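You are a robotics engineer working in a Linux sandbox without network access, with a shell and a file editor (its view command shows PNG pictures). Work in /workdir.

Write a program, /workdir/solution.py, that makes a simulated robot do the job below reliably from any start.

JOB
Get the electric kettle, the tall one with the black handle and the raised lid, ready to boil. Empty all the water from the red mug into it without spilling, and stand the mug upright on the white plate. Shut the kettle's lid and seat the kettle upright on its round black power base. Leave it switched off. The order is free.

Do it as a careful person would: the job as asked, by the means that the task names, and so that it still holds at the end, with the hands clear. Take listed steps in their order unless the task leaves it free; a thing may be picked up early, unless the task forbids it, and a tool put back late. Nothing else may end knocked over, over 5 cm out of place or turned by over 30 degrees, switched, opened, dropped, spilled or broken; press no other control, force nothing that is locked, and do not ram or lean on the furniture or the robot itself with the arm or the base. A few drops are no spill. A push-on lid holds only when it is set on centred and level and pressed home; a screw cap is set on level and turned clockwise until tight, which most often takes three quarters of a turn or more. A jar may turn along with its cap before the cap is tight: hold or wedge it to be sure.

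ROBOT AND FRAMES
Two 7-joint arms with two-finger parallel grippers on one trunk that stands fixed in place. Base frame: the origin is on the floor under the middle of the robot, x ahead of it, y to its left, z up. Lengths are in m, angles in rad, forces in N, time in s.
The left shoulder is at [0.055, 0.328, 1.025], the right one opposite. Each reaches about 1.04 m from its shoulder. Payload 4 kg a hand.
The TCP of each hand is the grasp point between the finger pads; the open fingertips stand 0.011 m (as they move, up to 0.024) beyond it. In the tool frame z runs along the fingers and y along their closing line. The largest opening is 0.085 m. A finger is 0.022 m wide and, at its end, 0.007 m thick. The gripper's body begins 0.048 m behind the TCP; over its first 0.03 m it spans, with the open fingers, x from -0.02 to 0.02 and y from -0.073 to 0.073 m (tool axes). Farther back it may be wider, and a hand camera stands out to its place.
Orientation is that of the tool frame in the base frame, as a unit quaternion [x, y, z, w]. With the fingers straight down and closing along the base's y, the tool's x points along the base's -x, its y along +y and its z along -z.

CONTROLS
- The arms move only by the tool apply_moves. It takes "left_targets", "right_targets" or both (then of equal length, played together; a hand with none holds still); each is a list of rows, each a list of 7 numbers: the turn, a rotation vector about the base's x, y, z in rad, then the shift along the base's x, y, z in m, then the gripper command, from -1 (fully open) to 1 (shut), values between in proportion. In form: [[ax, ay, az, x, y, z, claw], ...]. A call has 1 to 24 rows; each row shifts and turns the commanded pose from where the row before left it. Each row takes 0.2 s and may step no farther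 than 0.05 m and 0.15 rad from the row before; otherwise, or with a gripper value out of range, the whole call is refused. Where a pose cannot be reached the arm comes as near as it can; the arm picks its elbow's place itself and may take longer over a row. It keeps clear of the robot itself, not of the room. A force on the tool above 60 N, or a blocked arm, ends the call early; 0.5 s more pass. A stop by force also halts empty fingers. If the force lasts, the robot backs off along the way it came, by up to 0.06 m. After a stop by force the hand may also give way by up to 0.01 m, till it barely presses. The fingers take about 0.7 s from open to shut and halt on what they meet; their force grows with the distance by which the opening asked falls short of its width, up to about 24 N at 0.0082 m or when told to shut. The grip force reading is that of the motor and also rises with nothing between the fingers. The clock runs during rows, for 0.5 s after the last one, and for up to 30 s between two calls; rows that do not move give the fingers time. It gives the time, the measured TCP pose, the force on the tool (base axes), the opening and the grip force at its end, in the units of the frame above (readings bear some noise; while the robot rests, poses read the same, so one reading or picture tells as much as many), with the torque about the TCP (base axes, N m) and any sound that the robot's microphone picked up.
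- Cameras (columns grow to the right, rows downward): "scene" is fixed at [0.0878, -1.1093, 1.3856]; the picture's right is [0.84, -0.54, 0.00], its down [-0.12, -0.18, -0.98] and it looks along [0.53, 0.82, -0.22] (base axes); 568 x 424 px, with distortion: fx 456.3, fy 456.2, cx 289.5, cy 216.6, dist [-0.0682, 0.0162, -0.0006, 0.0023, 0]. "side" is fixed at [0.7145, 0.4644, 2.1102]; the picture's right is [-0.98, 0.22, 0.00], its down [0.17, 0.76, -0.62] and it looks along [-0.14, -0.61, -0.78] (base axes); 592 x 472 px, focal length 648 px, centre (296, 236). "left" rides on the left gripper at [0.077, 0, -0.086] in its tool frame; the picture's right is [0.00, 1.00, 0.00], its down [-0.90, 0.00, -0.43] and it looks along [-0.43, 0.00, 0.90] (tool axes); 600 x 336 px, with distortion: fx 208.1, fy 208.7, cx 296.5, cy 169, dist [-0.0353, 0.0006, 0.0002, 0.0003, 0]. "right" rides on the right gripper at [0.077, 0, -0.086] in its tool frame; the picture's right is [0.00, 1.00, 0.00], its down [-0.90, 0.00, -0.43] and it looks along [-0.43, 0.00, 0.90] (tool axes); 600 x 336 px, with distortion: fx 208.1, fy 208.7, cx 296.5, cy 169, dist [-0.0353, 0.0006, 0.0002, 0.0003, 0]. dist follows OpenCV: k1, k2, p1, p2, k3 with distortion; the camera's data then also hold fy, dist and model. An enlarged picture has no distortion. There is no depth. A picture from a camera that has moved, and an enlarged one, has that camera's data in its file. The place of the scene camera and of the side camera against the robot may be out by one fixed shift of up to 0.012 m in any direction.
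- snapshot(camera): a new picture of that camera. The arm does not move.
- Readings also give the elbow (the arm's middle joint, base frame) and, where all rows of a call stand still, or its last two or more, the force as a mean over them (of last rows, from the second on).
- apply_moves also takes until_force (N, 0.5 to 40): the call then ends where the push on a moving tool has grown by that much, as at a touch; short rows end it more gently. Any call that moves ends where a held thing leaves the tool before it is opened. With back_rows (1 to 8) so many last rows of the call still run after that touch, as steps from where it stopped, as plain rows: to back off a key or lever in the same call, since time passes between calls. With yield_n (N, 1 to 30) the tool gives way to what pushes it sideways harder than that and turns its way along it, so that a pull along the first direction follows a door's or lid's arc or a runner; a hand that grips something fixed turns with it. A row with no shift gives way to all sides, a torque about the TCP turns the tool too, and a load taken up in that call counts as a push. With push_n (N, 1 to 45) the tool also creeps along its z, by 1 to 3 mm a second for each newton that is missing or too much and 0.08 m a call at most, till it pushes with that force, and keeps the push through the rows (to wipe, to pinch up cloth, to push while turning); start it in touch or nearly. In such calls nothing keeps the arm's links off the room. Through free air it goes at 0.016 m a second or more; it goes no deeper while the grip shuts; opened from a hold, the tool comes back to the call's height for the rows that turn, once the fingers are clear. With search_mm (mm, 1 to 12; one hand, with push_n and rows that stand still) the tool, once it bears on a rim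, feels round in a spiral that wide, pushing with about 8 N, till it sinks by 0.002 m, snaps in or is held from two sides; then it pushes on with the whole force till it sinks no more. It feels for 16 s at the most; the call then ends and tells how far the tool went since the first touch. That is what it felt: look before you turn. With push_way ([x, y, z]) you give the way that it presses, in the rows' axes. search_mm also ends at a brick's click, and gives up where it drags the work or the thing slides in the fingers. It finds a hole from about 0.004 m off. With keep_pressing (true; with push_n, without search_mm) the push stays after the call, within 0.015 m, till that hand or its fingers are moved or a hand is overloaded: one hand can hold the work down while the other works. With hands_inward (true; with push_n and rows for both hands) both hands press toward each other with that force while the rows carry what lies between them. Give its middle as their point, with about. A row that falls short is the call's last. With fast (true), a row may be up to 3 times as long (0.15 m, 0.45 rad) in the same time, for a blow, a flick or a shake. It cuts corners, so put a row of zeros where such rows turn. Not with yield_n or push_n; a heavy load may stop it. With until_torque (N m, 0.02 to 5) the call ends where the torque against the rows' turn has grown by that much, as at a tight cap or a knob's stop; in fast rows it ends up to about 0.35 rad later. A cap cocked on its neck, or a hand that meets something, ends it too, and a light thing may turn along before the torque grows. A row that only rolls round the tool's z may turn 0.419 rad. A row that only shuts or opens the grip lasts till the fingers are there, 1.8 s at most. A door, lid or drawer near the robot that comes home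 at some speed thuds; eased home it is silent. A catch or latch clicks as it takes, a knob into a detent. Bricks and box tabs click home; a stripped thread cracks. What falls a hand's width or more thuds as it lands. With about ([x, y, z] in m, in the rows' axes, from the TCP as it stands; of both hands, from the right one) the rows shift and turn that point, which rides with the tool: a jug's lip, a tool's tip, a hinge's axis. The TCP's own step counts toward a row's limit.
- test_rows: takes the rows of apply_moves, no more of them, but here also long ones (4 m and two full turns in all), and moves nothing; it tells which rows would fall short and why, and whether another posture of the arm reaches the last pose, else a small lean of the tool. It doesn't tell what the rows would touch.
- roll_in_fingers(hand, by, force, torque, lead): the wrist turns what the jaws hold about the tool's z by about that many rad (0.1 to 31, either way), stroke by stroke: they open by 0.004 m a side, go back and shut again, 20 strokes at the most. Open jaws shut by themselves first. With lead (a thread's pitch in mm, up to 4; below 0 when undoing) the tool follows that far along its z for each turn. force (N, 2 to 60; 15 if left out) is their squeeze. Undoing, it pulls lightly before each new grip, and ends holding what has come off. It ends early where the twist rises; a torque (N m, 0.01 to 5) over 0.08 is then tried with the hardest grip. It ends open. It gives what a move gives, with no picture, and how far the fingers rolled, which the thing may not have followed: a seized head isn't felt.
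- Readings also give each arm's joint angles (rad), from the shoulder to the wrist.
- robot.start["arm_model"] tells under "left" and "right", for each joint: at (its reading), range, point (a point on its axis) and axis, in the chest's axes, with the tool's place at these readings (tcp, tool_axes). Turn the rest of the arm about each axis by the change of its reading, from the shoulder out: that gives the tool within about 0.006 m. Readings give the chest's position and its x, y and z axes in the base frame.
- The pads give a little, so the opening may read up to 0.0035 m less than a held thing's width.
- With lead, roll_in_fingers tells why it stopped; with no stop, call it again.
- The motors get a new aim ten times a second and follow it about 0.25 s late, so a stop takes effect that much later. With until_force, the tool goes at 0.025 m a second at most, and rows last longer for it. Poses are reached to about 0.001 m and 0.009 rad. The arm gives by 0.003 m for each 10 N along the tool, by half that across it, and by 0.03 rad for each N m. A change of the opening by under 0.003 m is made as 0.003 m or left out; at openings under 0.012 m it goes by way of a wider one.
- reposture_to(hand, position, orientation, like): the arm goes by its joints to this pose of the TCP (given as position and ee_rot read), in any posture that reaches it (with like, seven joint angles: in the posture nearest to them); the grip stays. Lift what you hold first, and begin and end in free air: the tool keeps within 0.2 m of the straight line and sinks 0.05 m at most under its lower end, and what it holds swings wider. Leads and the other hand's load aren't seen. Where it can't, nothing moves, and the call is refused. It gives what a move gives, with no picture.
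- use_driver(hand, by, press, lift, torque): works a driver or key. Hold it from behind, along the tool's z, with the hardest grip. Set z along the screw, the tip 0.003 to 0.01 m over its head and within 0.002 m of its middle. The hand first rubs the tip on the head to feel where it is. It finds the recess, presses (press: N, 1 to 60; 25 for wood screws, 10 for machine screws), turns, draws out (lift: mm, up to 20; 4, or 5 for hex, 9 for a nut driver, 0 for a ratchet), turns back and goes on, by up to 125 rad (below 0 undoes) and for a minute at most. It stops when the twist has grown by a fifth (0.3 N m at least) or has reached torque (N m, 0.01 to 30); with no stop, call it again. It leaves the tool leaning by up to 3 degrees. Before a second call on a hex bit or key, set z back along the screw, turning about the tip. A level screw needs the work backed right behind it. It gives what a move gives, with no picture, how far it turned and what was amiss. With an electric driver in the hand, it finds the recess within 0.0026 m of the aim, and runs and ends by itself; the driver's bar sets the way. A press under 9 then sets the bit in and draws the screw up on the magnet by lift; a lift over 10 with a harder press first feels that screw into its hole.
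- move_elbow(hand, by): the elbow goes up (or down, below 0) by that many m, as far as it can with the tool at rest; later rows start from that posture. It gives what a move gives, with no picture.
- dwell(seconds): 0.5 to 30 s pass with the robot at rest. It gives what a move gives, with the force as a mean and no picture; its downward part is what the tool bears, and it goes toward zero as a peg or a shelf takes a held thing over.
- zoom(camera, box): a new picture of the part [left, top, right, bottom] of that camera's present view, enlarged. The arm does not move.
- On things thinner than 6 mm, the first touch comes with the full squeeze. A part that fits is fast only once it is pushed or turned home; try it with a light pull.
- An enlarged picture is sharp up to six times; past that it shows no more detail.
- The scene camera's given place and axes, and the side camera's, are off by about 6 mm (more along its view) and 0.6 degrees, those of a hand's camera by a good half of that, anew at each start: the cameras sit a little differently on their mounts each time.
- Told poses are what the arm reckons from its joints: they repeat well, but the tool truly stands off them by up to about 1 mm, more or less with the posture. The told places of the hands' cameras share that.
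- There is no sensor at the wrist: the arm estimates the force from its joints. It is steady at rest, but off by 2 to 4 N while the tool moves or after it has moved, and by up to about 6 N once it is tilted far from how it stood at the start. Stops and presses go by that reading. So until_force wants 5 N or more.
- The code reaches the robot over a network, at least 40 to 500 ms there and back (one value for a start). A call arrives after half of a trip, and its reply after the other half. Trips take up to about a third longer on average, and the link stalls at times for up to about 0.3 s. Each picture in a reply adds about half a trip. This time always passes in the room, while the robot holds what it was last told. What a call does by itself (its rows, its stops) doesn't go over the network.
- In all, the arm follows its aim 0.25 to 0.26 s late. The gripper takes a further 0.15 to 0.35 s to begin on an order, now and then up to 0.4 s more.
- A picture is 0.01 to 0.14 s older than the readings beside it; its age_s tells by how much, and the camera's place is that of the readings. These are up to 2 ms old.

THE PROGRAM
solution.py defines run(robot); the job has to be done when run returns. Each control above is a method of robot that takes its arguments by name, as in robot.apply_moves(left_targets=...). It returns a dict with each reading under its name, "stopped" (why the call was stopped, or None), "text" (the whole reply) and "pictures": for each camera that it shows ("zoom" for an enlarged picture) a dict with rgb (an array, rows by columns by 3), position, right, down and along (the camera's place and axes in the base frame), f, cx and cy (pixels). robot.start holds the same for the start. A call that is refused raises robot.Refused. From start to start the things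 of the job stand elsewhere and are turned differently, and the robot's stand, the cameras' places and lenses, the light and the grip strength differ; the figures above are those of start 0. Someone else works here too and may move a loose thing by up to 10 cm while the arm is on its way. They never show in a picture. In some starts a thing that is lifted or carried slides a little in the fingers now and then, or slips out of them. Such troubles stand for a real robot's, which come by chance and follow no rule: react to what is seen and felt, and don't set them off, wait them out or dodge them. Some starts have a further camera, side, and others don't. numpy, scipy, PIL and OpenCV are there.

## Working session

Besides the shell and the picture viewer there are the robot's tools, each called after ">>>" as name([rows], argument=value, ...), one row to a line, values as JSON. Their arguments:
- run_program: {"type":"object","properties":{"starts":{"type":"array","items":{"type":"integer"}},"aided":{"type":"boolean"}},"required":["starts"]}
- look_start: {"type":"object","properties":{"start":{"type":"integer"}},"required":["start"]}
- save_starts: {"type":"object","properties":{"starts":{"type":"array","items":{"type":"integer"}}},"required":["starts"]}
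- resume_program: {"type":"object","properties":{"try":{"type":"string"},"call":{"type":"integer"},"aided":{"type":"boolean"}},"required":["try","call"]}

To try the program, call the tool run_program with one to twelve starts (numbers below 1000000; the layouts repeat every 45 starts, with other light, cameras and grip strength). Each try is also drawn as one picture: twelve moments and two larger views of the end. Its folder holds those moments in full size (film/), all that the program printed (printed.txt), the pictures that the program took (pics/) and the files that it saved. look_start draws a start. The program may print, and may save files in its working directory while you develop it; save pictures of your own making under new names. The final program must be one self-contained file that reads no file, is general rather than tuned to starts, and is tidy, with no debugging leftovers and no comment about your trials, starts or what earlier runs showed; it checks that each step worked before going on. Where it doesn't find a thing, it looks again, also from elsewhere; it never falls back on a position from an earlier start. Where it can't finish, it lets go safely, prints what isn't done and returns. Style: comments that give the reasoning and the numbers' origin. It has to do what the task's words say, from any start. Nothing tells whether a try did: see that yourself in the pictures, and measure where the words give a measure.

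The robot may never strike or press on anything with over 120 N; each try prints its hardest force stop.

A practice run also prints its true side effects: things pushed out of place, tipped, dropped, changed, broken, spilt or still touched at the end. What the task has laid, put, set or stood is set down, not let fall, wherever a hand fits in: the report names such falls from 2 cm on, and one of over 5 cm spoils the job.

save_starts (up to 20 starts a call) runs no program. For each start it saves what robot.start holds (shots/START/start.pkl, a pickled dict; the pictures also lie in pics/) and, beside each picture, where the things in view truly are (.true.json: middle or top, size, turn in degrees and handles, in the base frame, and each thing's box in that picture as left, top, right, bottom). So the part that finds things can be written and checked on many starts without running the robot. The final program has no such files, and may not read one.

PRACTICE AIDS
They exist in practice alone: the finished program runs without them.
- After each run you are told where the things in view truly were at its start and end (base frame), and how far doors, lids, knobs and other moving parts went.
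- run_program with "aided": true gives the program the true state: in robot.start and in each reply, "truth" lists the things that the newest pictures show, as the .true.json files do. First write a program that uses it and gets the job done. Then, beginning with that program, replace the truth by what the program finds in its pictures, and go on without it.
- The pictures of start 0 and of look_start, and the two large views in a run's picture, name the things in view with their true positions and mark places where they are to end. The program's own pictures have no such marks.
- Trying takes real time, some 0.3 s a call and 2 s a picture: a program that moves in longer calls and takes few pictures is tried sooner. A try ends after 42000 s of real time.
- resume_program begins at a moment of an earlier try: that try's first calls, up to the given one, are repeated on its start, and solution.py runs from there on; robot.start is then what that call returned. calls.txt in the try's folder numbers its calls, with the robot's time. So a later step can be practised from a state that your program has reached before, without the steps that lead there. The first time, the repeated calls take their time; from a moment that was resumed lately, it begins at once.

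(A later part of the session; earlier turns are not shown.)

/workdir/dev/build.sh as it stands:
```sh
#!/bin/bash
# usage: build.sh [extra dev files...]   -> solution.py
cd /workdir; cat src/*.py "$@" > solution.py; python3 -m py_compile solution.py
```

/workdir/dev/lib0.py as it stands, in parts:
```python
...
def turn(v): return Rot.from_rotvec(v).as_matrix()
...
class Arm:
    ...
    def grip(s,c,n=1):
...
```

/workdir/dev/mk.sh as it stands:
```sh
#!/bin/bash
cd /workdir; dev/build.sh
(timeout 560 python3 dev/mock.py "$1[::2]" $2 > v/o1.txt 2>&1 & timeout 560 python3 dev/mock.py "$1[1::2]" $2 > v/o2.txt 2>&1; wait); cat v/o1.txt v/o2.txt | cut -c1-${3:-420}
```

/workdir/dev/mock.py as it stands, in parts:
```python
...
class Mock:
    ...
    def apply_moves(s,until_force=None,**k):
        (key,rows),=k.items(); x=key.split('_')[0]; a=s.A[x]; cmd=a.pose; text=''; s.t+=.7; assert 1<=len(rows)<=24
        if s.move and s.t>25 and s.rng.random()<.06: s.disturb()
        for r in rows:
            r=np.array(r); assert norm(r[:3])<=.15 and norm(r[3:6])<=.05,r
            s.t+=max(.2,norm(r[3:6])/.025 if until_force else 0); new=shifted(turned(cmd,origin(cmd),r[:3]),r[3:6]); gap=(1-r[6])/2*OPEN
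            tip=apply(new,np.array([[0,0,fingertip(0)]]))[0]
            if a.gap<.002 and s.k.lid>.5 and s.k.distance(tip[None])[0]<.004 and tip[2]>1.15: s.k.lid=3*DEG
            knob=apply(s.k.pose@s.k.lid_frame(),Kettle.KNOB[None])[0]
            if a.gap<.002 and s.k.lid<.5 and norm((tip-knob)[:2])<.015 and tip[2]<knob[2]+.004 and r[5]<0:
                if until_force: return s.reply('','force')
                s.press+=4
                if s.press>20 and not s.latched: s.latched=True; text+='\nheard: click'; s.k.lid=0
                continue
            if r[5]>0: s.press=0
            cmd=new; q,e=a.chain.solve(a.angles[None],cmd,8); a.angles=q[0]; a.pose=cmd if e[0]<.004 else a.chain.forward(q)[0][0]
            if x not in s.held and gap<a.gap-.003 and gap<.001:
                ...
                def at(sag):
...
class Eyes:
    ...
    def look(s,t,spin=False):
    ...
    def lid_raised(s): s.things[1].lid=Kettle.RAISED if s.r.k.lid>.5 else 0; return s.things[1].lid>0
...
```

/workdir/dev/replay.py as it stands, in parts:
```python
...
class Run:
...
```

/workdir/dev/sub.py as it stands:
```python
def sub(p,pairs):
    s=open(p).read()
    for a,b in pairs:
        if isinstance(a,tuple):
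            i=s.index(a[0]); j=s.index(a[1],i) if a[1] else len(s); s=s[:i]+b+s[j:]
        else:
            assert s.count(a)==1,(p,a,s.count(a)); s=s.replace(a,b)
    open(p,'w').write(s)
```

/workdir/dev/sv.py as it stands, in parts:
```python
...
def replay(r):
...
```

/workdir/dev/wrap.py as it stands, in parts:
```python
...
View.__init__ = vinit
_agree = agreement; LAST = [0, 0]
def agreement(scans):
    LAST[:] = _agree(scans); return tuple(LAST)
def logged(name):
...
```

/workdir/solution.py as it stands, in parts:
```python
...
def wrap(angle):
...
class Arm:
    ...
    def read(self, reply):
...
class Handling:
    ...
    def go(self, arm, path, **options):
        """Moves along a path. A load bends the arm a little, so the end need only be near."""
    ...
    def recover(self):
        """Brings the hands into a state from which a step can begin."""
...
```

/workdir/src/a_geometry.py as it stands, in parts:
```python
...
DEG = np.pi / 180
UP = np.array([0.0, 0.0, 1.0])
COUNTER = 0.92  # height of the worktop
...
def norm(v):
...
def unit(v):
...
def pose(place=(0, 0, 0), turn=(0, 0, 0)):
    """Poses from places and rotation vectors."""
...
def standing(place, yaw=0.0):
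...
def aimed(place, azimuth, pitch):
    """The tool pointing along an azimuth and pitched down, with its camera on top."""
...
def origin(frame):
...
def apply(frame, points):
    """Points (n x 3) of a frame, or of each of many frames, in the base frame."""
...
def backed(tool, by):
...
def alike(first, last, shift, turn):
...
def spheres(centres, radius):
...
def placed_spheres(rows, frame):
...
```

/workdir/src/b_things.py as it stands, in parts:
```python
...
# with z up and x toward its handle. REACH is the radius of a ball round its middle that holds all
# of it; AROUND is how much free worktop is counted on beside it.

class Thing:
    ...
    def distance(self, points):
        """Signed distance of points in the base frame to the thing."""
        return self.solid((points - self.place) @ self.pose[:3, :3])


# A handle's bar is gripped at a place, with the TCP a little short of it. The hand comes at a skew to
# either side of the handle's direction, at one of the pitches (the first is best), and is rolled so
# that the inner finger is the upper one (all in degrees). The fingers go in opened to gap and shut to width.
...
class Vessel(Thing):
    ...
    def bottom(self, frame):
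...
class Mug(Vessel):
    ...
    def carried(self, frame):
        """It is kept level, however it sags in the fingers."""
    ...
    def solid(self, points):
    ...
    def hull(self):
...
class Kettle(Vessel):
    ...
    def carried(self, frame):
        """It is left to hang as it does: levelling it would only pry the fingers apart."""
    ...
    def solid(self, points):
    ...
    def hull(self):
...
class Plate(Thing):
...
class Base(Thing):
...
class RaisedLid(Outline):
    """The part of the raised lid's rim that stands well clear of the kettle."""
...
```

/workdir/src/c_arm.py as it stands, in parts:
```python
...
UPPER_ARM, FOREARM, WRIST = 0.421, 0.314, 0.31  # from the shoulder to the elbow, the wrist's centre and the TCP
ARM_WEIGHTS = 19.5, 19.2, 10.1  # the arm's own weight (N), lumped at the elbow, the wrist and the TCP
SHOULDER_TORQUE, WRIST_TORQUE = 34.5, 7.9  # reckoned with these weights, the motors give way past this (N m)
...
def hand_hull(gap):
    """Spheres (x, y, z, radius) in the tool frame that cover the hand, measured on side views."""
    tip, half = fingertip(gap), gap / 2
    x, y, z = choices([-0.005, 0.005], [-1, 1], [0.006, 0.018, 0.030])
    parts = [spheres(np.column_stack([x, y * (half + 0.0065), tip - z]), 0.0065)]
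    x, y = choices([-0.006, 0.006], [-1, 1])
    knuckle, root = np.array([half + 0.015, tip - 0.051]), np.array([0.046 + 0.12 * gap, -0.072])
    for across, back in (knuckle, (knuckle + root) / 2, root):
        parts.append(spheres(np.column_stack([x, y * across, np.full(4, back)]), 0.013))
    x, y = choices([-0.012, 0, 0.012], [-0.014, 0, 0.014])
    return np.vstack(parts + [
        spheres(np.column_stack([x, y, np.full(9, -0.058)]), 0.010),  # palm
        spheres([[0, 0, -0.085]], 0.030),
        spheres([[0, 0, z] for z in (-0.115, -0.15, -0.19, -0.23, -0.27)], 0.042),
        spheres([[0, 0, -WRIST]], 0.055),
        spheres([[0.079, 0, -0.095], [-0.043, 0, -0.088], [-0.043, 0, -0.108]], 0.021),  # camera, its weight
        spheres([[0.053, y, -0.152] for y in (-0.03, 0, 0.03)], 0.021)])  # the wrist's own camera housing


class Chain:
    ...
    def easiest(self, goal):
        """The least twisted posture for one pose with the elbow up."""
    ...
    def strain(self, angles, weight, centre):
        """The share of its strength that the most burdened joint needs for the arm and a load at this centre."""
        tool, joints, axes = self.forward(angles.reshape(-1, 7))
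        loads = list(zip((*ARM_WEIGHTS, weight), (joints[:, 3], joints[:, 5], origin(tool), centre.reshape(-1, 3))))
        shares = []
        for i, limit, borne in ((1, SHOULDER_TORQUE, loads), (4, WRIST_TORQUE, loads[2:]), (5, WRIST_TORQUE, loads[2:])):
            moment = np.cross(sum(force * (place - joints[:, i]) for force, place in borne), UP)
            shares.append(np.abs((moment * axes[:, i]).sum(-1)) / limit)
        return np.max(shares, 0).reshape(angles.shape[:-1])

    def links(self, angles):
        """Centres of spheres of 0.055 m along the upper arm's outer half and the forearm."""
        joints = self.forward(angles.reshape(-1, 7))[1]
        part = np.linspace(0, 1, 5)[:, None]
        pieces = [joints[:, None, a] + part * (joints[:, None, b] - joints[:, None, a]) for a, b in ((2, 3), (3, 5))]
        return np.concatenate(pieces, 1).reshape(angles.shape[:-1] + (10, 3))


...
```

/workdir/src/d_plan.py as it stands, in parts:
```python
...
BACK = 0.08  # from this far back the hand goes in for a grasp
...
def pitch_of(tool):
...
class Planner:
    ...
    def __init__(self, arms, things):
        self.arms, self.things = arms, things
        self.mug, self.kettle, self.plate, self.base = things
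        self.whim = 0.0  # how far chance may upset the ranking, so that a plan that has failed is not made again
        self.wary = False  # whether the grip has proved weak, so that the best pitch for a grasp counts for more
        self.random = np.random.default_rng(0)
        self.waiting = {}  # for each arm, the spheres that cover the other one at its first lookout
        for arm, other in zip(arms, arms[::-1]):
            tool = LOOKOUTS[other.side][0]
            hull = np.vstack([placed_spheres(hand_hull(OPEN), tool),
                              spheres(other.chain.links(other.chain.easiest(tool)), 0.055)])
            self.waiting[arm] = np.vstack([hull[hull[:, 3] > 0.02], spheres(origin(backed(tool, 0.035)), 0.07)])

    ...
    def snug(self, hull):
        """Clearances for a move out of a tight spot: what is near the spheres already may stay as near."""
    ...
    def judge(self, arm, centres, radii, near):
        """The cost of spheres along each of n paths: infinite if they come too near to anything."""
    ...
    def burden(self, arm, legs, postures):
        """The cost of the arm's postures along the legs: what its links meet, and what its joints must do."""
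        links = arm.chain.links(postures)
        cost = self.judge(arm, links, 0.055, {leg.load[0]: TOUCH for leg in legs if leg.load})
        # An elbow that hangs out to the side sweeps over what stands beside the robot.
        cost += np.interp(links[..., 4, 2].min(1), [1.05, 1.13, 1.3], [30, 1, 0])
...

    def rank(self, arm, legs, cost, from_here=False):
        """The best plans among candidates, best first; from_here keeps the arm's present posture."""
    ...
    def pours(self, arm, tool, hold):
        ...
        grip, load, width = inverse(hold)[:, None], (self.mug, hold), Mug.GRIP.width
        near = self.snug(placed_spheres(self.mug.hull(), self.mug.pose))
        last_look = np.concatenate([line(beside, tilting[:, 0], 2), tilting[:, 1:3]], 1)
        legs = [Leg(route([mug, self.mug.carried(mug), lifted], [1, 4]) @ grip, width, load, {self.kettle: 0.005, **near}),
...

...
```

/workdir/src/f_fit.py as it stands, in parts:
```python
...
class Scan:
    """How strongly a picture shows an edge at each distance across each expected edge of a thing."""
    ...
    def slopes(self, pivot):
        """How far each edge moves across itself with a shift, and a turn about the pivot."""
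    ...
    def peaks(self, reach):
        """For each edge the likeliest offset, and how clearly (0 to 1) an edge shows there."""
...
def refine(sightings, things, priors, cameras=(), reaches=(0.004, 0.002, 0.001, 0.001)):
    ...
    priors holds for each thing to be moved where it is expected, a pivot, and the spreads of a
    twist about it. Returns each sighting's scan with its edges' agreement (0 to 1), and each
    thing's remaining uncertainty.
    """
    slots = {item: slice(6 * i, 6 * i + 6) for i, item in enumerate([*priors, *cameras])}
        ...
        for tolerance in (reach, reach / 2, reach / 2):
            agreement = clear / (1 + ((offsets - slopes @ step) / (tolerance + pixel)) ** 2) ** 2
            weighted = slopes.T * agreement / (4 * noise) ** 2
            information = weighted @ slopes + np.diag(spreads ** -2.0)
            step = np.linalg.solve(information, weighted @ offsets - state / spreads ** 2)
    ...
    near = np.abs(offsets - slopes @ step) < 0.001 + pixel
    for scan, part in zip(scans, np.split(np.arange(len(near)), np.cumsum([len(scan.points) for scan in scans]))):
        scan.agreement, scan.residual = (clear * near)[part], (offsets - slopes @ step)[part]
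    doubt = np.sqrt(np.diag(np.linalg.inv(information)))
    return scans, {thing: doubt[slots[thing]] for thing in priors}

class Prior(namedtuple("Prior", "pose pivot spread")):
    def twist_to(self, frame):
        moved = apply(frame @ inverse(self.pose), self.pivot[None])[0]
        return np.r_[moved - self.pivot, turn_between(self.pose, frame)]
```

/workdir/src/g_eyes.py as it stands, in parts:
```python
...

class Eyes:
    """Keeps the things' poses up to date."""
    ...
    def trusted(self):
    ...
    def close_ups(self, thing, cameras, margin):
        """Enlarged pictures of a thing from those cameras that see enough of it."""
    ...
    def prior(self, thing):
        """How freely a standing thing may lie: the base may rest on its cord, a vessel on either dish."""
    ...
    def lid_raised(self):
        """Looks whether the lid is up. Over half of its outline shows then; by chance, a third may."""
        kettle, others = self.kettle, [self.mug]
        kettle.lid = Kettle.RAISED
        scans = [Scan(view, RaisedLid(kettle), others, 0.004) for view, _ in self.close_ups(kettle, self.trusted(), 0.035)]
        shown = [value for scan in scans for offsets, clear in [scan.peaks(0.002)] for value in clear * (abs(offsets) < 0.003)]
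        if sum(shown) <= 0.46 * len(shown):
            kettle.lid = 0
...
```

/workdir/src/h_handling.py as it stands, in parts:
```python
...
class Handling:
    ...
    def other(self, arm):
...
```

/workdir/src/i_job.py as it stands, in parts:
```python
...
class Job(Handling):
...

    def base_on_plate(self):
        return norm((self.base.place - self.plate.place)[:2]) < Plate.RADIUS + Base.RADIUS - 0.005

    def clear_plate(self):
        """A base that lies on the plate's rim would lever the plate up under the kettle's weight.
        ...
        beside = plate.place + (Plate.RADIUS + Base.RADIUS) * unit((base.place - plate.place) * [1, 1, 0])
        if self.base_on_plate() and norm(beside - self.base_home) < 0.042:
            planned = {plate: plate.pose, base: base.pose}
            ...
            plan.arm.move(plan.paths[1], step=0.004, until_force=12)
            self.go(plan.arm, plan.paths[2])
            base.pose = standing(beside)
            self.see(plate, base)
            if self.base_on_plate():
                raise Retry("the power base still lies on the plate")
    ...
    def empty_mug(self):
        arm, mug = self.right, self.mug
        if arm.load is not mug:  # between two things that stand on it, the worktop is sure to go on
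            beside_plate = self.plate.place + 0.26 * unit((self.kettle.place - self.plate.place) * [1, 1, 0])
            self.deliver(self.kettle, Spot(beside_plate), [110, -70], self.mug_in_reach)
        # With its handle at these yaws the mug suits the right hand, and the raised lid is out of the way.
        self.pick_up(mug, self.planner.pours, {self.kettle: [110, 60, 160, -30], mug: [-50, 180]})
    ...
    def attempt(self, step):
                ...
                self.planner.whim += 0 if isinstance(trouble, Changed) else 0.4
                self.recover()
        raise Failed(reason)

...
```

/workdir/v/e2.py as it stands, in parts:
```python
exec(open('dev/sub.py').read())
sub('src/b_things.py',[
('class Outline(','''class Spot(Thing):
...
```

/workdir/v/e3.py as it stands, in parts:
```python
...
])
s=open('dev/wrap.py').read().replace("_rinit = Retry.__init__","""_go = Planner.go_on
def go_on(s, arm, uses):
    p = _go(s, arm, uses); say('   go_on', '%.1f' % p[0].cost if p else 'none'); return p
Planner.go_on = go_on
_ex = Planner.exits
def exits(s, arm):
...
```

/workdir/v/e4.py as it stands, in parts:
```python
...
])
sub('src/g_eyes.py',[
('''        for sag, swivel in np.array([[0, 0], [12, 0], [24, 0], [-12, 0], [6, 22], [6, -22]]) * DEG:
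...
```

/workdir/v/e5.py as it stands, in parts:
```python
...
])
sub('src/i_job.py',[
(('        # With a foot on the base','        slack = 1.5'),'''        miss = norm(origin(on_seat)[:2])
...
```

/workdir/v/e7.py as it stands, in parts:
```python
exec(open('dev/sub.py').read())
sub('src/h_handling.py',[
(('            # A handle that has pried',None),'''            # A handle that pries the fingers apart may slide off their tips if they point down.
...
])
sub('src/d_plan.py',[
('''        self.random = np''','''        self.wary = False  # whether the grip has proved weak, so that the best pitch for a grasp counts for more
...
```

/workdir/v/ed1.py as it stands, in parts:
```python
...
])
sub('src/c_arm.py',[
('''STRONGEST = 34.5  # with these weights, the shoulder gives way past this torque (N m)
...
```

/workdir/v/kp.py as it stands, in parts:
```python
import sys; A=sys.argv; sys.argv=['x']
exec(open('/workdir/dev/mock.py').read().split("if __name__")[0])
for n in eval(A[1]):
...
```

```bash
cd /workdir && python3 - <<'E'
exec(open('dev/sub.py').read())
sub('src/i_job.py',[('''            self.go(plan.arm, plan.paths[2])
''','''            self.recover()
''')])
E
dev/build.sh; awk 'length>120{print FNR": "$0}' solution.py
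python3 - <<'E'
import ast,re,collections
src=open('/workdir/solution.py').read(); t=ast.parse(src)
defs=set()
for n in ast.walk(t):
    if isinstance(n,(ast.FunctionDef,ast.ClassDef)): defs.add(n.name)
    if isinstance(n,ast.Name) and isinstance(n.ctx,ast.Store): defs.add(n.id)
    if isinstance(n,ast.Attribute) and isinstance(n.ctx,ast.Store): defs.add(n.attr)
    if isinstance(n,ast.alias): defs.add(n.asname or n.name)
used=collections.Counter()
for n in ast.walk(t):
    if isinstance(n,ast.Name) and isinstance(n.ctx,ast.Load): used[n.id]+=1
    if isinstance(n,ast.Attribute) and isinstance(n.ctx,ast.Load): used[n.attr]+=1
print('unused:',sorted(d for d in defs if not used[d]))
for f in ast.walk(t):
    if isinstance(f,ast.FunctionDef):
        st={n.id for n in ast.walk(f) if isinstance(n,ast.Name) and isinstance(n.ctx,ast.Store)}|{a.arg for a in f.args.args}
        ld={n.id for n in ast.walk(f) if isinstance(n,ast.Name) and isinstance(n.ctx,ast.Load)}
        u=st-ld-{'_','self'}
        if u: print(f.name,u)
E
```

```text
425:                 points = np.linspace([self.TOP, side * across, self.ROOT + 0.004], [self.TOP, side * across, -0.003], 24)
517:             return (np.arctan2(sign * turn[:, 1, 2], sign * turn[:, 0, 2]), sign * np.arccos(np.clip(turn[:, 2, 2], -1, 1)),
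559:         for i, limit, borne in ((1, SHOULDER_TORQUE, loads), (4, WRIST_TORQUE, loads[2:]), (5, WRIST_TORQUE, loads[2:])):
596:         return np.vstack([placed_spheres(hand_hull(self.gap), self.pose), spheres(self.chain.links(self.angles), 0.055)])
824:                 index, seeds, added = np.arange(len(picked)), np.tile(arm.angles, (len(picked), 1)), np.zeros(len(picked))
864:         return self.rank(arm, legs, np.abs(slope - 0.5 * pitch_of(arm.pose)) + 5 * np.abs(length - BACK), from_here=True)
873:         tool = backed(aimed(grip.place, side * grip.skew * DEG, pitch), grip.short) @ standing([0, 0, 0], side * grip.roll * DEG)
917:         height = 0.014 + np.maximum(np.minimum(Mug.HEIGHT * np.cos(tilts), (ahead + 0.057) / np.tan(tilts + 1e-6)), 0.006)
927:         legs = [Leg(route([mug, self.mug.carried(mug), lifted], [1, 4]) @ grip, width, load, {self.kettle: 0.005, **near}),
1230: GRID = np.stack(np.meshgrid(np.arange(0.25, 1.15, CELL), np.arange(-1.05, 0.45, CELL), COUNTER, indexing="ij"), -1)[:, :, 0]
1308:             norm((thing.place - dish.place)[:2]) < dish.RADIUS + thing.RADIUS - 0.005 for dish in (self.plate, self.base))
1404:         scans = [Scan(view, RaisedLid(kettle), others, 0.004) for view, _ in self.close_ups(kettle, self.trusted(), 0.035)]
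1405:         shown = [value for scan in scans for offsets, clear in [scan.peaks(0.002)] for value in clear * (abs(offsets) < 0.003)]
1627:             if thing.bottom(thing.pose) > floor + thing.RISE / 2 and alike(thing.pose, thing.carried(thing.pose), 1, 0.07):
unused: ['_', 'residual']
edges {'eye'}
edges {'eye'}
edges {'eye'}
edges {'eye'}
pours {'arm'}
```

```bash
cd /workdir && grep -l residual dev/* v/*.py 2>/dev/null; python3 - <<'E'
exec(open('dev/sub.py').read())
sub('src/b_things.py',[('''                points = np.linspace([self.TOP, side * across, self.ROOT + 0.004], [self.TOP, side * across, -0.003], 24)
''','''                points = [self.TOP, side * across, 0] + np.outer(np.linspace(self.ROOT + 0.004, -0.003, 24), UP)
'''),
('''# of it; AROUND is how much free worktop is counted on beside it.
''','''# of it; AROUND is how much free worktop is counted on beside it. MARK tells how it is found from
# above: the height of its round top, the radius and cue of each ring there, and its colour.
''')])
sub('src/c_arm.py',[('''            return (np.arctan2(sign * turn[:, 1, 2], sign * turn[:, 0, 2]), sign * np.arccos(np.clip(turn[:, 2, 2], -1, 1)),
                    np.arctan2(sign * turn[:, 2, 1], -sign * turn[:, 2, 0]))
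''','''            return (np.arctan2(sign * turn[:, 1, 2], sign * turn[:, 0, 2]),
                    sign * np.arccos(np.clip(turn[:, 2, 2], -1, 1)),
                    np.arctan2(sign * turn[:, 2, 1], -sign * turn[:, 2, 0]))
'''),
('''        shares = []
        for i, limit, borne in ((1, SHOULDER_TORQUE, loads), (4, WRIST_TORQUE, loads[2:]), (5, WRIST_TORQUE, loads[2:])):
''','''        shares, in_hand = [], loads[2:]
        for i, limit, borne in ((1, SHOULDER_TORQUE, loads), (4, WRIST_TORQUE, in_hand), (5, WRIST_TORQUE, in_hand)):
'''),
('''        return np.vstack([placed_spheres(hand_hull(self.gap), self.pose), spheres(self.chain.links(self.angles), 0.055)])
''','''        return np.vstack([placed_spheres(hand_hull(self.gap), self.pose), spheres(self.chain.links(self.angles), LINK)])
'''),
('''        """Centres of spheres of 0.055 m along the upper arm's outer half and the forearm."""''',
 '''        """Centres of spheres along the upper arm's outer half and the forearm."""'''),
('''        spheres([[0, 0, -WRIST]], 0.055),''','''        spheres([[0, 0, -WRIST]], LINK),'''),
('''ARM_WEIGHTS = 19.5''','''LINK = 0.055  # the radius that covers the arm's links
ARM_WEIGHTS = 19.5''')])
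sub('src/d_plan.py',[('''                index, seeds, added = np.arange(len(picked)), np.tile(arm.angles, (len(picked), 1)), np.zeros(len(picked))
''','''                index, added = np.arange(len(picked)), np.zeros(len(picked))
                seeds = np.tile(arm.angles, (len(picked), 1))
'''),
('''        return self.rank(arm, legs, np.abs(slope - 0.5 * pitch_of(arm.pose)) + 5 * np.abs(length - BACK), from_here=True)
''','''        cost = np.abs(slope - 0.5 * pitch_of(arm.pose)) + 5 * np.abs(length - BACK)
        return self.rank(arm, legs, cost, from_here=True)
'''),
('''        tool = backed(aimed(grip.place, side * grip.skew * DEG, pitch), grip.short) @ standing([0, 0, 0], side * grip.roll * DEG)
''','''        roll = standing([0, 0, 0], side * grip.roll * DEG)
        tool = backed(aimed(grip.place, side * grip.skew * DEG, pitch), grip.short) @ roll
'''),
('''        height = 0.014 + np.maximum(np.minimum(Mug.HEIGHT * np.cos(tilts), (ahead + 0.057) / np.tan(tilts + 1e-6)), 0.006)
''','''        wall = np.minimum(Mug.HEIGHT * np.cos(tilts), (ahead + 0.057) / np.tan(tilts + 1e-6))
        height = 0.014 + np.maximum(wall, 0.006)
'''),
('''        near = self.snug(placed_spheres(self.mug.hull(), self.mug.pose))
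        last_look''','''        near = {self.kettle: 0.005, **self.snug(placed_spheres(self.mug.hull(), self.mug.pose))}
        last_look'''),
('''@ grip, width, load, {self.kettle: 0.005, **near}),''','''@ grip, width, load, near),'''),
('''spheres(other.chain.links(other.chain.easiest(tool)), 0.055)])''','''spheres(other.chain.links(other.chain.easiest(tool)), LINK)])'''),
('''self.judge(arm, links, 0.055, {''','''self.judge(arm, links, LINK, {'''),
])
sub('src/g_eyes.py',[('''GRID = np.stack(np.meshgrid(np.arange(0.25, 1.15, CELL), np.arange(-1.05, 0.45, CELL), COUNTER, indexing="ij"), -1)[:, :, 0]
''','''GRID = np.insert(np.stack(np.mgrid[0.25:1.149:CELL, -1.05:0.449:CELL], -1), 2, COUNTER, -1)
'''),
('''            norm((thing.place - dish.place)[:2]) < dish.RADIUS + thing.RADIUS - 0.005 for dish in (self.plate, self.base))
''','''            thing.overlaps(dish) for dish in (self.plate, self.base))
'''),
('''        kettle, others = self.kettle, [self.mug]
        kettle.lid = Kettle.RAISED
        scans = [Scan(view, RaisedLid(kettle), others, 0.004) for view, _ in self.close_ups(kettle, self.trusted(), 0.035)]
        shown = [value for scan in scans for offsets, clear in [scan.peaks(0.002)] for value in clear * (abs(offsets) < 0.003)]
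''','''        kettle, shown = self.kettle, []
        kettle.lid = Kettle.RAISED
        for view, _ in self.close_ups(kettle, self.trusted(), 0.035):
            offsets, clear = Scan(view, RaisedLid(kettle), [self.mug], 0.004).peaks(0.002)
            shown.extend(clear * (np.abs(offsets) < 0.003))
''')])
sub('src/b_things.py',[('''        return self.solid((points - self.place) @ self.pose[:3, :3])
''','''        return self.solid((points - self.place) @ self.pose[:3, :3])

    def overlaps(self, other):
        return norm((self.place - other.place)[:2]) < self.RADIUS + other.RADIUS - 0.005
''')])
sub('src/i_job.py',[('''    def base_on_plate(self):
        return norm((self.base.place - self.plate.place)[:2]) < Plate.RADIUS + Base.RADIUS - 0.005

''',''),('if self.base_on_plate() and','if base.overlaps(plate) and'),('if self.base_on_plate():','if base.overlaps(plate):'),
('''        if arm.load is not mug:  # between two things that stand on it, the worktop is sure to go on
            beside_plate''','''        if arm.load is not mug:
            # A kettle that hides the mug goes aside, toward the plate: between two things that stand on it,
            # the worktop is sure to go on. At 0.26 m it leaves the hand 0.09 m between itself and the plate.
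            beside_plate'''),
])
sub('src/h_handling.py',[('''            if thing.bottom(thing.pose) > floor + thing.RISE / 2 and alike(thing.pose, thing.carried(thing.pose), 1, 0.07):
''','''            level = alike(thing.pose, thing.carried(thing.pose), 1, 0.07)
            if level and thing.bottom(thing.pose) > floor + thing.RISE / 2:
''')])
sub('src/f_fit.py',[('''        scan.agreement, scan.residual = (clear * near)[part], (offsets - slopes @ step)[part]
''','''        scan.agreement = (clear * near)[part]
''')])
E
grep -n "refine(" src/*.py; python3 - <<'E'
import numpy as np
CELL=.003;COUNTER=.92
A = np.stack(np.meshgrid(np.arange(0.25, 1.15, CELL), np.arange(-1.05, 0.45, CELL), COUNTER, indexing="ij"), -1)[:, :, 0]
B = np.insert(np.stack(np.mgrid[0.25:1.149:CELL, -1.05:0.449:CELL], -1), 2, COUNTER, -1)
print(A.shape,B.shape,np.abs(A-B).max())
E
```

```text
dev/fing.py
dev/shape.py
src/f_fit.py:94:def refine(sightings, things, priors, cameras=(), reaches=(0.004, 0.002, 0.001, 0.001)):
src/g_eyes.py:65:        refine(self.fingers, [], {}, list(self.hands.values()), (0.005, 0.003, 0.0015, 0.001))
src/g_eyes.py:115:        share, count = agreement(refine(sightings, self.things, {thing: self.prior(thing)})[0])
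src/g_eyes.py:123:        kept = agreement(refine(sightings, self.things, {dish: fixed}, reaches=(0.001,))[0])[0] + 0.08
src/g_eyes.py:141:            share, _ = agreement(refine(sightings, self.things, {thing: prior})[0])
src/g_eyes.py:223:        refine(sightings, self.things, {thing: self.prior(thing) for thing in self.things},
src/g_eyes.py:238:        scans, _ = refine(sightings, self.things, {}, [camera], (0.004, 0.002, 0.001, 0.001))
(300, 500, 3) (300, 500, 3) 5.417888360170764e-14
```

```bash
cd /workdir && python3 - <<'E'
exec(open('dev/sub.py').read())
sub('src/f_fit.py',[('''    twist about it. Returns each sighting's scan with its edges' agreement (0 to 1), and each
    thing's remaining uncertainty.
''','''    twist about it. Returns the share of the expected edges that the pictures show, and their number.
'''),
('''            agreement = clear / (1 + ((offsets - slopes @ step) / (tolerance + pixel)) ** 2) ** 2
            weighted = slopes.T * agreement / (4 * noise) ** 2
''','''            trust = clear / (1 + ((offsets - slopes @ step) / (tolerance + pixel)) ** 2) ** 2
            weighted = slopes.T * trust / (4 * noise) ** 2
'''),
(('    for scan, part in zip(scans, np.split','\n\nclass Prior'),'''    return (clear * near).sum() / max(len(near), 1), len(near)
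''')])
sub('src/g_eyes.py',[(('def agreement(scans):','class Eyes:'),''),
('share, count = agreement(refine(sightings, self.things, {thing: self.prior(thing)})[0])','share, count = refine(sightings, self.things, {thing: self.prior(thing)})'),
('kept = agreement(refine(sightings, self.things, {dish: fixed}, reaches=(0.001,))[0])[0] + 0.08','kept = refine(sightings, self.things, {dish: fixed}, reaches=(0.001,))[0] + 0.08'),
('share, _ = agreement(refine(sightings, self.things, {thing: prior})[0])','share, _ = refine(sightings, self.things, {thing: prior})'),
('''        scans, _ = refine(sightings, self.things, {}, [camera], (0.004, 0.002, 0.001, 0.001))
        camera.trusted = agreement(scans)[0] > self.SURE
''','''        camera.trusted = refine(sightings, self.things, {}, [camera])[0] > self.SURE
''')])
sub('dev/wrap.py',[('''_agree = agreement; LAST = [0, 0]
def agreement(scans):
    LAST[:] = _agree(scans); return tuple(LAST)''','''_agree = refine; LAST = [0, 0]
def refine(*a, **k):
    LAST[:] = _agree(*a, **k); return tuple(LAST)''')])
E
sed -n 90,135p src/f_fit.py; cat dev/replay.py; dev/build.sh;  awk 'length>120{print FNR": "$0}' solution.py
```

```text
        best = twists[np.argsort(-scores)[:12]]
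    return best[0], scores.max() * len(table)


def refine(sightings, things, priors, cameras=(), reaches=(0.004, 0.002, 0.001, 0.001)):
    """Moves things, and the given cameras, till the edges match in all sightings (view, thing).

    priors holds for each thing to be moved where it is expected, a pivot, and the spreads of a
    twist about it. Returns the share of the expected edges that the pictures show, and their number.
    """
    slots = {item: slice(6 * i, 6 * i + 6) for i, item in enumerate([*priors, *cameras])}
    spreads = np.concatenate([prior.spread for prior in priors.values()] + [camera.spread for camera in cameras])
    for reach in reaches:
        state = np.concatenate([prior.twist_to(thing.pose) for thing, prior in priors.items()]
                               + [camera.error for camera in cameras])
        scans = [Scan(view, thing, things, 2 * reach) for view, thing in sightings]
        slopes = [np.zeros((len(scan.points), len(spreads))) for scan in scans]
        for scan, table in zip(scans, slopes):
            if scan.thing in slots:
                table[:, slots[scan.thing]] = scan.slopes(priors[scan.thing].pivot)
            if scan.view.camera in slots:
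                frame = scan.view.pose
                table[:, slots[scan.view.camera]] = -scan.slopes(origin(frame)) @ np.kron(np.eye(2), frame[:3, :3])
        slopes, pixel = np.vstack(slopes), np.concatenate([scan.pixel for scan in scans])
        offsets, clear = np.hstack([scan.peaks(reach) for scan in scans])
        # Neighbouring edges share their errors, so each counts as if it were four times as rough.
        noise, step = 0.0003 + 0.5 * pixel, np.zeros(len(spreads))
        for tolerance in (reach, reach / 2, reach / 2):
            trust = clear / (1 + ((offsets - slopes @ step) / (tolerance + pixel)) ** 2) ** 2
            weighted = slopes.T * trust / (4 * noise) ** 2
            information = weighted @ slopes + np.diag(spreads ** -2.0)
            step = np.linalg.solve(information, weighted @ offsets - state / spreads ** 2)
        for thing, prior in priors.items():
            thing.pose = twisted(thing.pose, prior.pivot, step[slots[thing]])
        for camera in cameras:
            camera.error = camera.error + step[slots[camera]]
    near = np.abs(offsets - slopes @ step) < 0.001 + pixel
    return (clear * near).sum() / max(len(near), 1), len(near)


class Prior(namedtuple("Prior", "pose pivot spread")):
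    def twist_to(self, frame):
        moved = apply(frame @ inverse(self.pose), self.pivot[None])[0]
        return np.r_[moved - self.pivot, turn_between(self.pose, frame)]
import sys,pickle,time,glob,os,json
os.environ.setdefault('OMP_NUM_THREADS','1')
exec(compile(''.join(open(f).read() for f in sorted(glob.glob('/workdir/src/*.py'))),'/workdir/solution.py','exec'))
from PIL import Image
np.set_printoptions(precision=3,suppress=True,linewidth=170)
class O: pass
class Run:
    def __init__(s,name):
        s.d=d=f'/workdir/runs/{name}'; s.LOG,s.VIEWS=pickle.load(open(d+'/log.pkl','rb'))
        s.files=[f for f in sorted(glob.glob(d+'/pics/*.png'),key=lambda f:int(os.path.basename(f).split('_')[0])) if '/000_' not in f]
        n=int(name.split('start')[1]); rb=O(); rb.start=pickle.load(open('/workdir/shots/%d/start.pkl'%(n%45),'rb'))
        rb.start['pictures']={os.path.basename(f)[4:-4]:s.picture(f) for f in glob.glob(d+'/pics/000_*.png')}
        s.arms=[Arm(rb,'right'),Arm(rb,'left')]; s.things=[Mug(),Kettle(),Plate(),Base()]; s.E=Eyes(rb,s.arms,s.things); s.cams={c.name:c for c in s.E.cameras}; s.by={t.name:t for t in s.things}
    def picture(s,f):
        p=json.load(open(f[:-4]+'.json')); p['rgb']=np.array(Image.open(f).convert('RGB')); return p
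    def view(s,k):
        c,b=s.VIEWS[k]; return View(s.cams[c],s.picture(s.files[k-1]),b)
    def at(s,i,when='before'):
        e=s.LOG[i]; st=e[when]
        for t in s.things: t.pose=st['things'][t.name]
        s.things[1].lid=st['lid']
        for n,x in st['errors'].items(): s.cams[n].error=x
        for a in s.arms:
            a.pose,a.angles,a.gap,ld,a.hold=st['arms'][a.side]; a.load=s.by.get(ld)
        V=[s.view(k) for k in range(e['first'],e['last']+1)]
        s.E.close_ups=lambda t,cs,m:[(v,t) for v in V]
        return e,V
    def draw(s,V,things,out='/workdir/v/a.png',cols=3):
        ims=[]
        for v in V:
            im=v.rgb.astype(np.uint8)[...,::-1].copy()
            for t in things:
                P=visible_edges(t,s.things,origin(v.pose),v.blockers)[0]
                for p in v.project(P): cv2.circle(im,tuple(int(x) for x in p),1,(0,255,0),-1)
            c=np.zeros((480,600,3),np.uint8); c[:im.shape[0],:im.shape[1]]=im[:480,:600]; ims.append(c)
        while len(ims)%cols: ims.append(0*ims[0])
        cv2.imwrite(out,np.vstack([np.hstack(ims[i:i+cols]) for i in range(0,len(ims),cols)]))
NAMES = {'mug': 'mug', 'kettle': 'electric kettle', 'plate': 'side plate', 'power base': 'kettle base'}
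MID = {'mug': [.0182, 0, .0475], 'kettle': [.032, 0, .111], 'plate': [0, 0, .01], 'power base': [0, 0, .0115]}
def err(e,t):
    T=e['T'][NAMES[t.name]]; d=(apply(t.pose,np.array([MID[t.name]]))[0]-T['centre'])*1000
    return 'e(%.0f %.0f %.0f)'%tuple(d)+(' y%.0f/%.0f'%(yaw_of(t.pose)/DEG,T['yaw']) if t.HANDLE is not None else '')+' t%.0f/%d'%(tilt_of(t.pose)/DEG,T['tilt'])
```

```bash
cd /workdir && python3 - <<'E'
exec(open('dev/sub.py').read())
sub('dev/mock.py',[('''            knob=apply(''','''            if a.gap<.002 and s.b.overlaps(s.p) and s.b.distance(tip[None])[0]<.012: s.b.pose=standing(s.p.place+.181*unit(s.b.place-s.p.place)); s.log.append('SHOVED')
            knob=apply(''')])
E
cat > v/reg.py <<'E'
import sys; sys.path.insert(0,'/workdir/dev')
exec(open('/workdir/dev/replay.py').read())
for name in sys.argv[1:]:
    R=Run(name); worst=0; n=0; diff=0
    for i,e in enumerate(R.LOG):
        if e['what'] in('look','lid_raised') and e['last']-e['first']<4 and i%3==0 or e['what']=='lid_raised':
            e,V=R.at(i)
            if e['what']=='lid_raised': out=R.E.lid_raised(); diff+=out!=e['out']; continue
            t=R.by[e['thing']]; out=R.E.look(t); d=norm(t.place-origin(e['after']['things'][t.name])); worst=max(worst,d); n+=1; diff+=out!=e['out']
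    print(name,n,'worst %.4f'%worst,'diff',diff)
E
timeout 500 python3 v/reg.py 027_start985 027_start842
```

```text
027_start985 30 worst 0.0004 diff 0
027_start842 30 worst 0.0000 diff 0
```

```bash
cd /workdir && dev/mk.sh "range(23,45)" 0 200
```

```text
23 ok  m129 k-106 t380+54 rep4 d0.75 tq0.78 ez1.29 l:ket -106>-180 r:mug 129>179 c3.8 g2.5 g1.3 c0.5 c0.2 c0.7 g0.3  
25 ok  m88 k-88 t288+16 rep2 d0.74 tq0.90 ez1.35 c2.2 g1.6 g7.7 c0.5 c0.2 c1.8 g0.7  
27 ok  m102 k172 t341+24 rep4 d0.67 tq0.84 ez1.35 r:mug 102>-49 c2.0 g1.5 g1.6 c0.6 c0.2 c0.7 g0.4  
29 ok  m65 k-15 t301+21 rep5 d0.76 tq0.94 ez1.22 c2.2 g1.8 g1.0 c1.3 c0.2 c2.2 g1.4  
31 ok  m-13 k-96 t380+31 rep4 d0.84 tq1.03 ez1.22 r:ket -96>-30 r:mug -13>-180 c2.6 g1.4 g0.8 c1.2 c0.4 c2.0 g1.7  
33 ok  m50 k-173 t388+51 rep5 d0.76 tq0.94 ez1.24 r:ket -173>80 r:mug 50>-50 c1.8 g0.8 g1.7 c0.5 c0.2 c2.0 g0.8  
35 ok  m34 k88 t316+24 rep2 d0.79 tq0.90 ez1.32 r:mug 34>-50 c1.8 g0.4 g1.5 c1.1 c0.3 c1.3 g0.6  
37 ok  m94 k96 t389+28 rep4 d0.84 tq0.99 ez1.18 c2.1 g0.7 r:ket 59>20 c1.8 g1.7 g2.4 c1.8 c0.4 c4.5 g1.4  
39 ok  m-89 k-89 t369+64 rep4 d0.70 tq0.91 ez1.11 r:ket -89>-10 r:mug -89>-50 c7.3 g8.3 g2.6 c1.4 c0.2 c2.2 g0.8  
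41 ok  m19 k-180 t371+68 rep4 d0.88 tq1.03 ez1.25 r:ket -180>109 r:mug 19>-50 c1.9 g0.6 g0.7 c0.8 c0.4 c2.1 g1.5  
43 ok  m8 k166 t324+33 rep4 d0.81 tq0.92 ez1.31 r:mug 8>-49 c2.1 g1.1 g1.2 c0.6 c0.2 c1.3 g0.2  
24 ok  m103 k29 t404+25 rep6 d0.79 tq0.90 ez1.29 r:mug 103>-49 c1.5 g0.6 g2.1 c1.1 c0.2 l:ket 29>140 c3.1 g1.6  
26 ok  m42 k-87 t294+16 rep3 d0.73 tq0.91 ez1.30 c3.6 g2.1 g7.1 c0.6 c0.2 c1.7 g0.6  
28 ok  m19 k74 t384+19 rep4 d0.86 tq1.02 ez1.24 r:mug 19>-49 c1.2 g0.4 g0.5 c0.6 c0.3 l:ket 74>139 c2.3 g0.9  
30 ok  m-99 k-9 t384+15 rep5 d0.83 tq1.02 ez1.22 r:mug -99>179 c2.0 g1.3 g0.5 r:ket -9>-89 c0.4 c0.4 c1.6 g0.8  
32 ok  m-89 k-174 t321+18 rep3 d0.75 tq0.88 ez1.31 r:mug -89>-50 c2.5 g2.2 g0.9 c0.6 c0.4 c0.9 g0.4  
34 ok  m-15 k138 t334+15 rep3 d0.88 tq1.02 ez1.24 l:mug -15>-50 c1.3 g0.7 g0.9 c0.6 c0.4 c2.0 g0.8  
36 ok  m131 k-119 t381+26 rep6 d0.81 tq0.98 ez1.18 SHOVED r:ket -119>-29 c2.8 g1.4 g1.5 c1.5 c0.4 c1.9 g0.9  
38 ok  m-174 k-101 t378+43 rep3 d0.66 tq0.71 ez1.29 l:ket -101>-180 r:mug -174>-49 c1.8 g1.4 g0.9 c0.5 c0.2 c0.5 g0.1  
40 ok  m-82 k-24 t343+17 rep3 d0.83 tq0.97 ez1.28 r:mug -82>-180 c2.1 g2.3 g0.7 c1.3 c0.2 c1.9 g0.9  
42 ok  m-162 k39 t304+46 rep5 d0.74 tq1.00 ez1.23 c3.9 g3.8 g2.5 c0.8 c0.2 c7.8 g4.1  
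44 ok  m-89 k46 t393+20 rep6 d0.76 tq0.86 ez1.16 r:mug -89>-50 c1.5 g0.5 g1.3 c0.9 c0.2 l:ket 46>140 c2.3 g0.9  
```

```bash
cd /workdir && dev/build.sh dev/wrap.py && cp -r src old/src_run028
```

```text
(no output)
```

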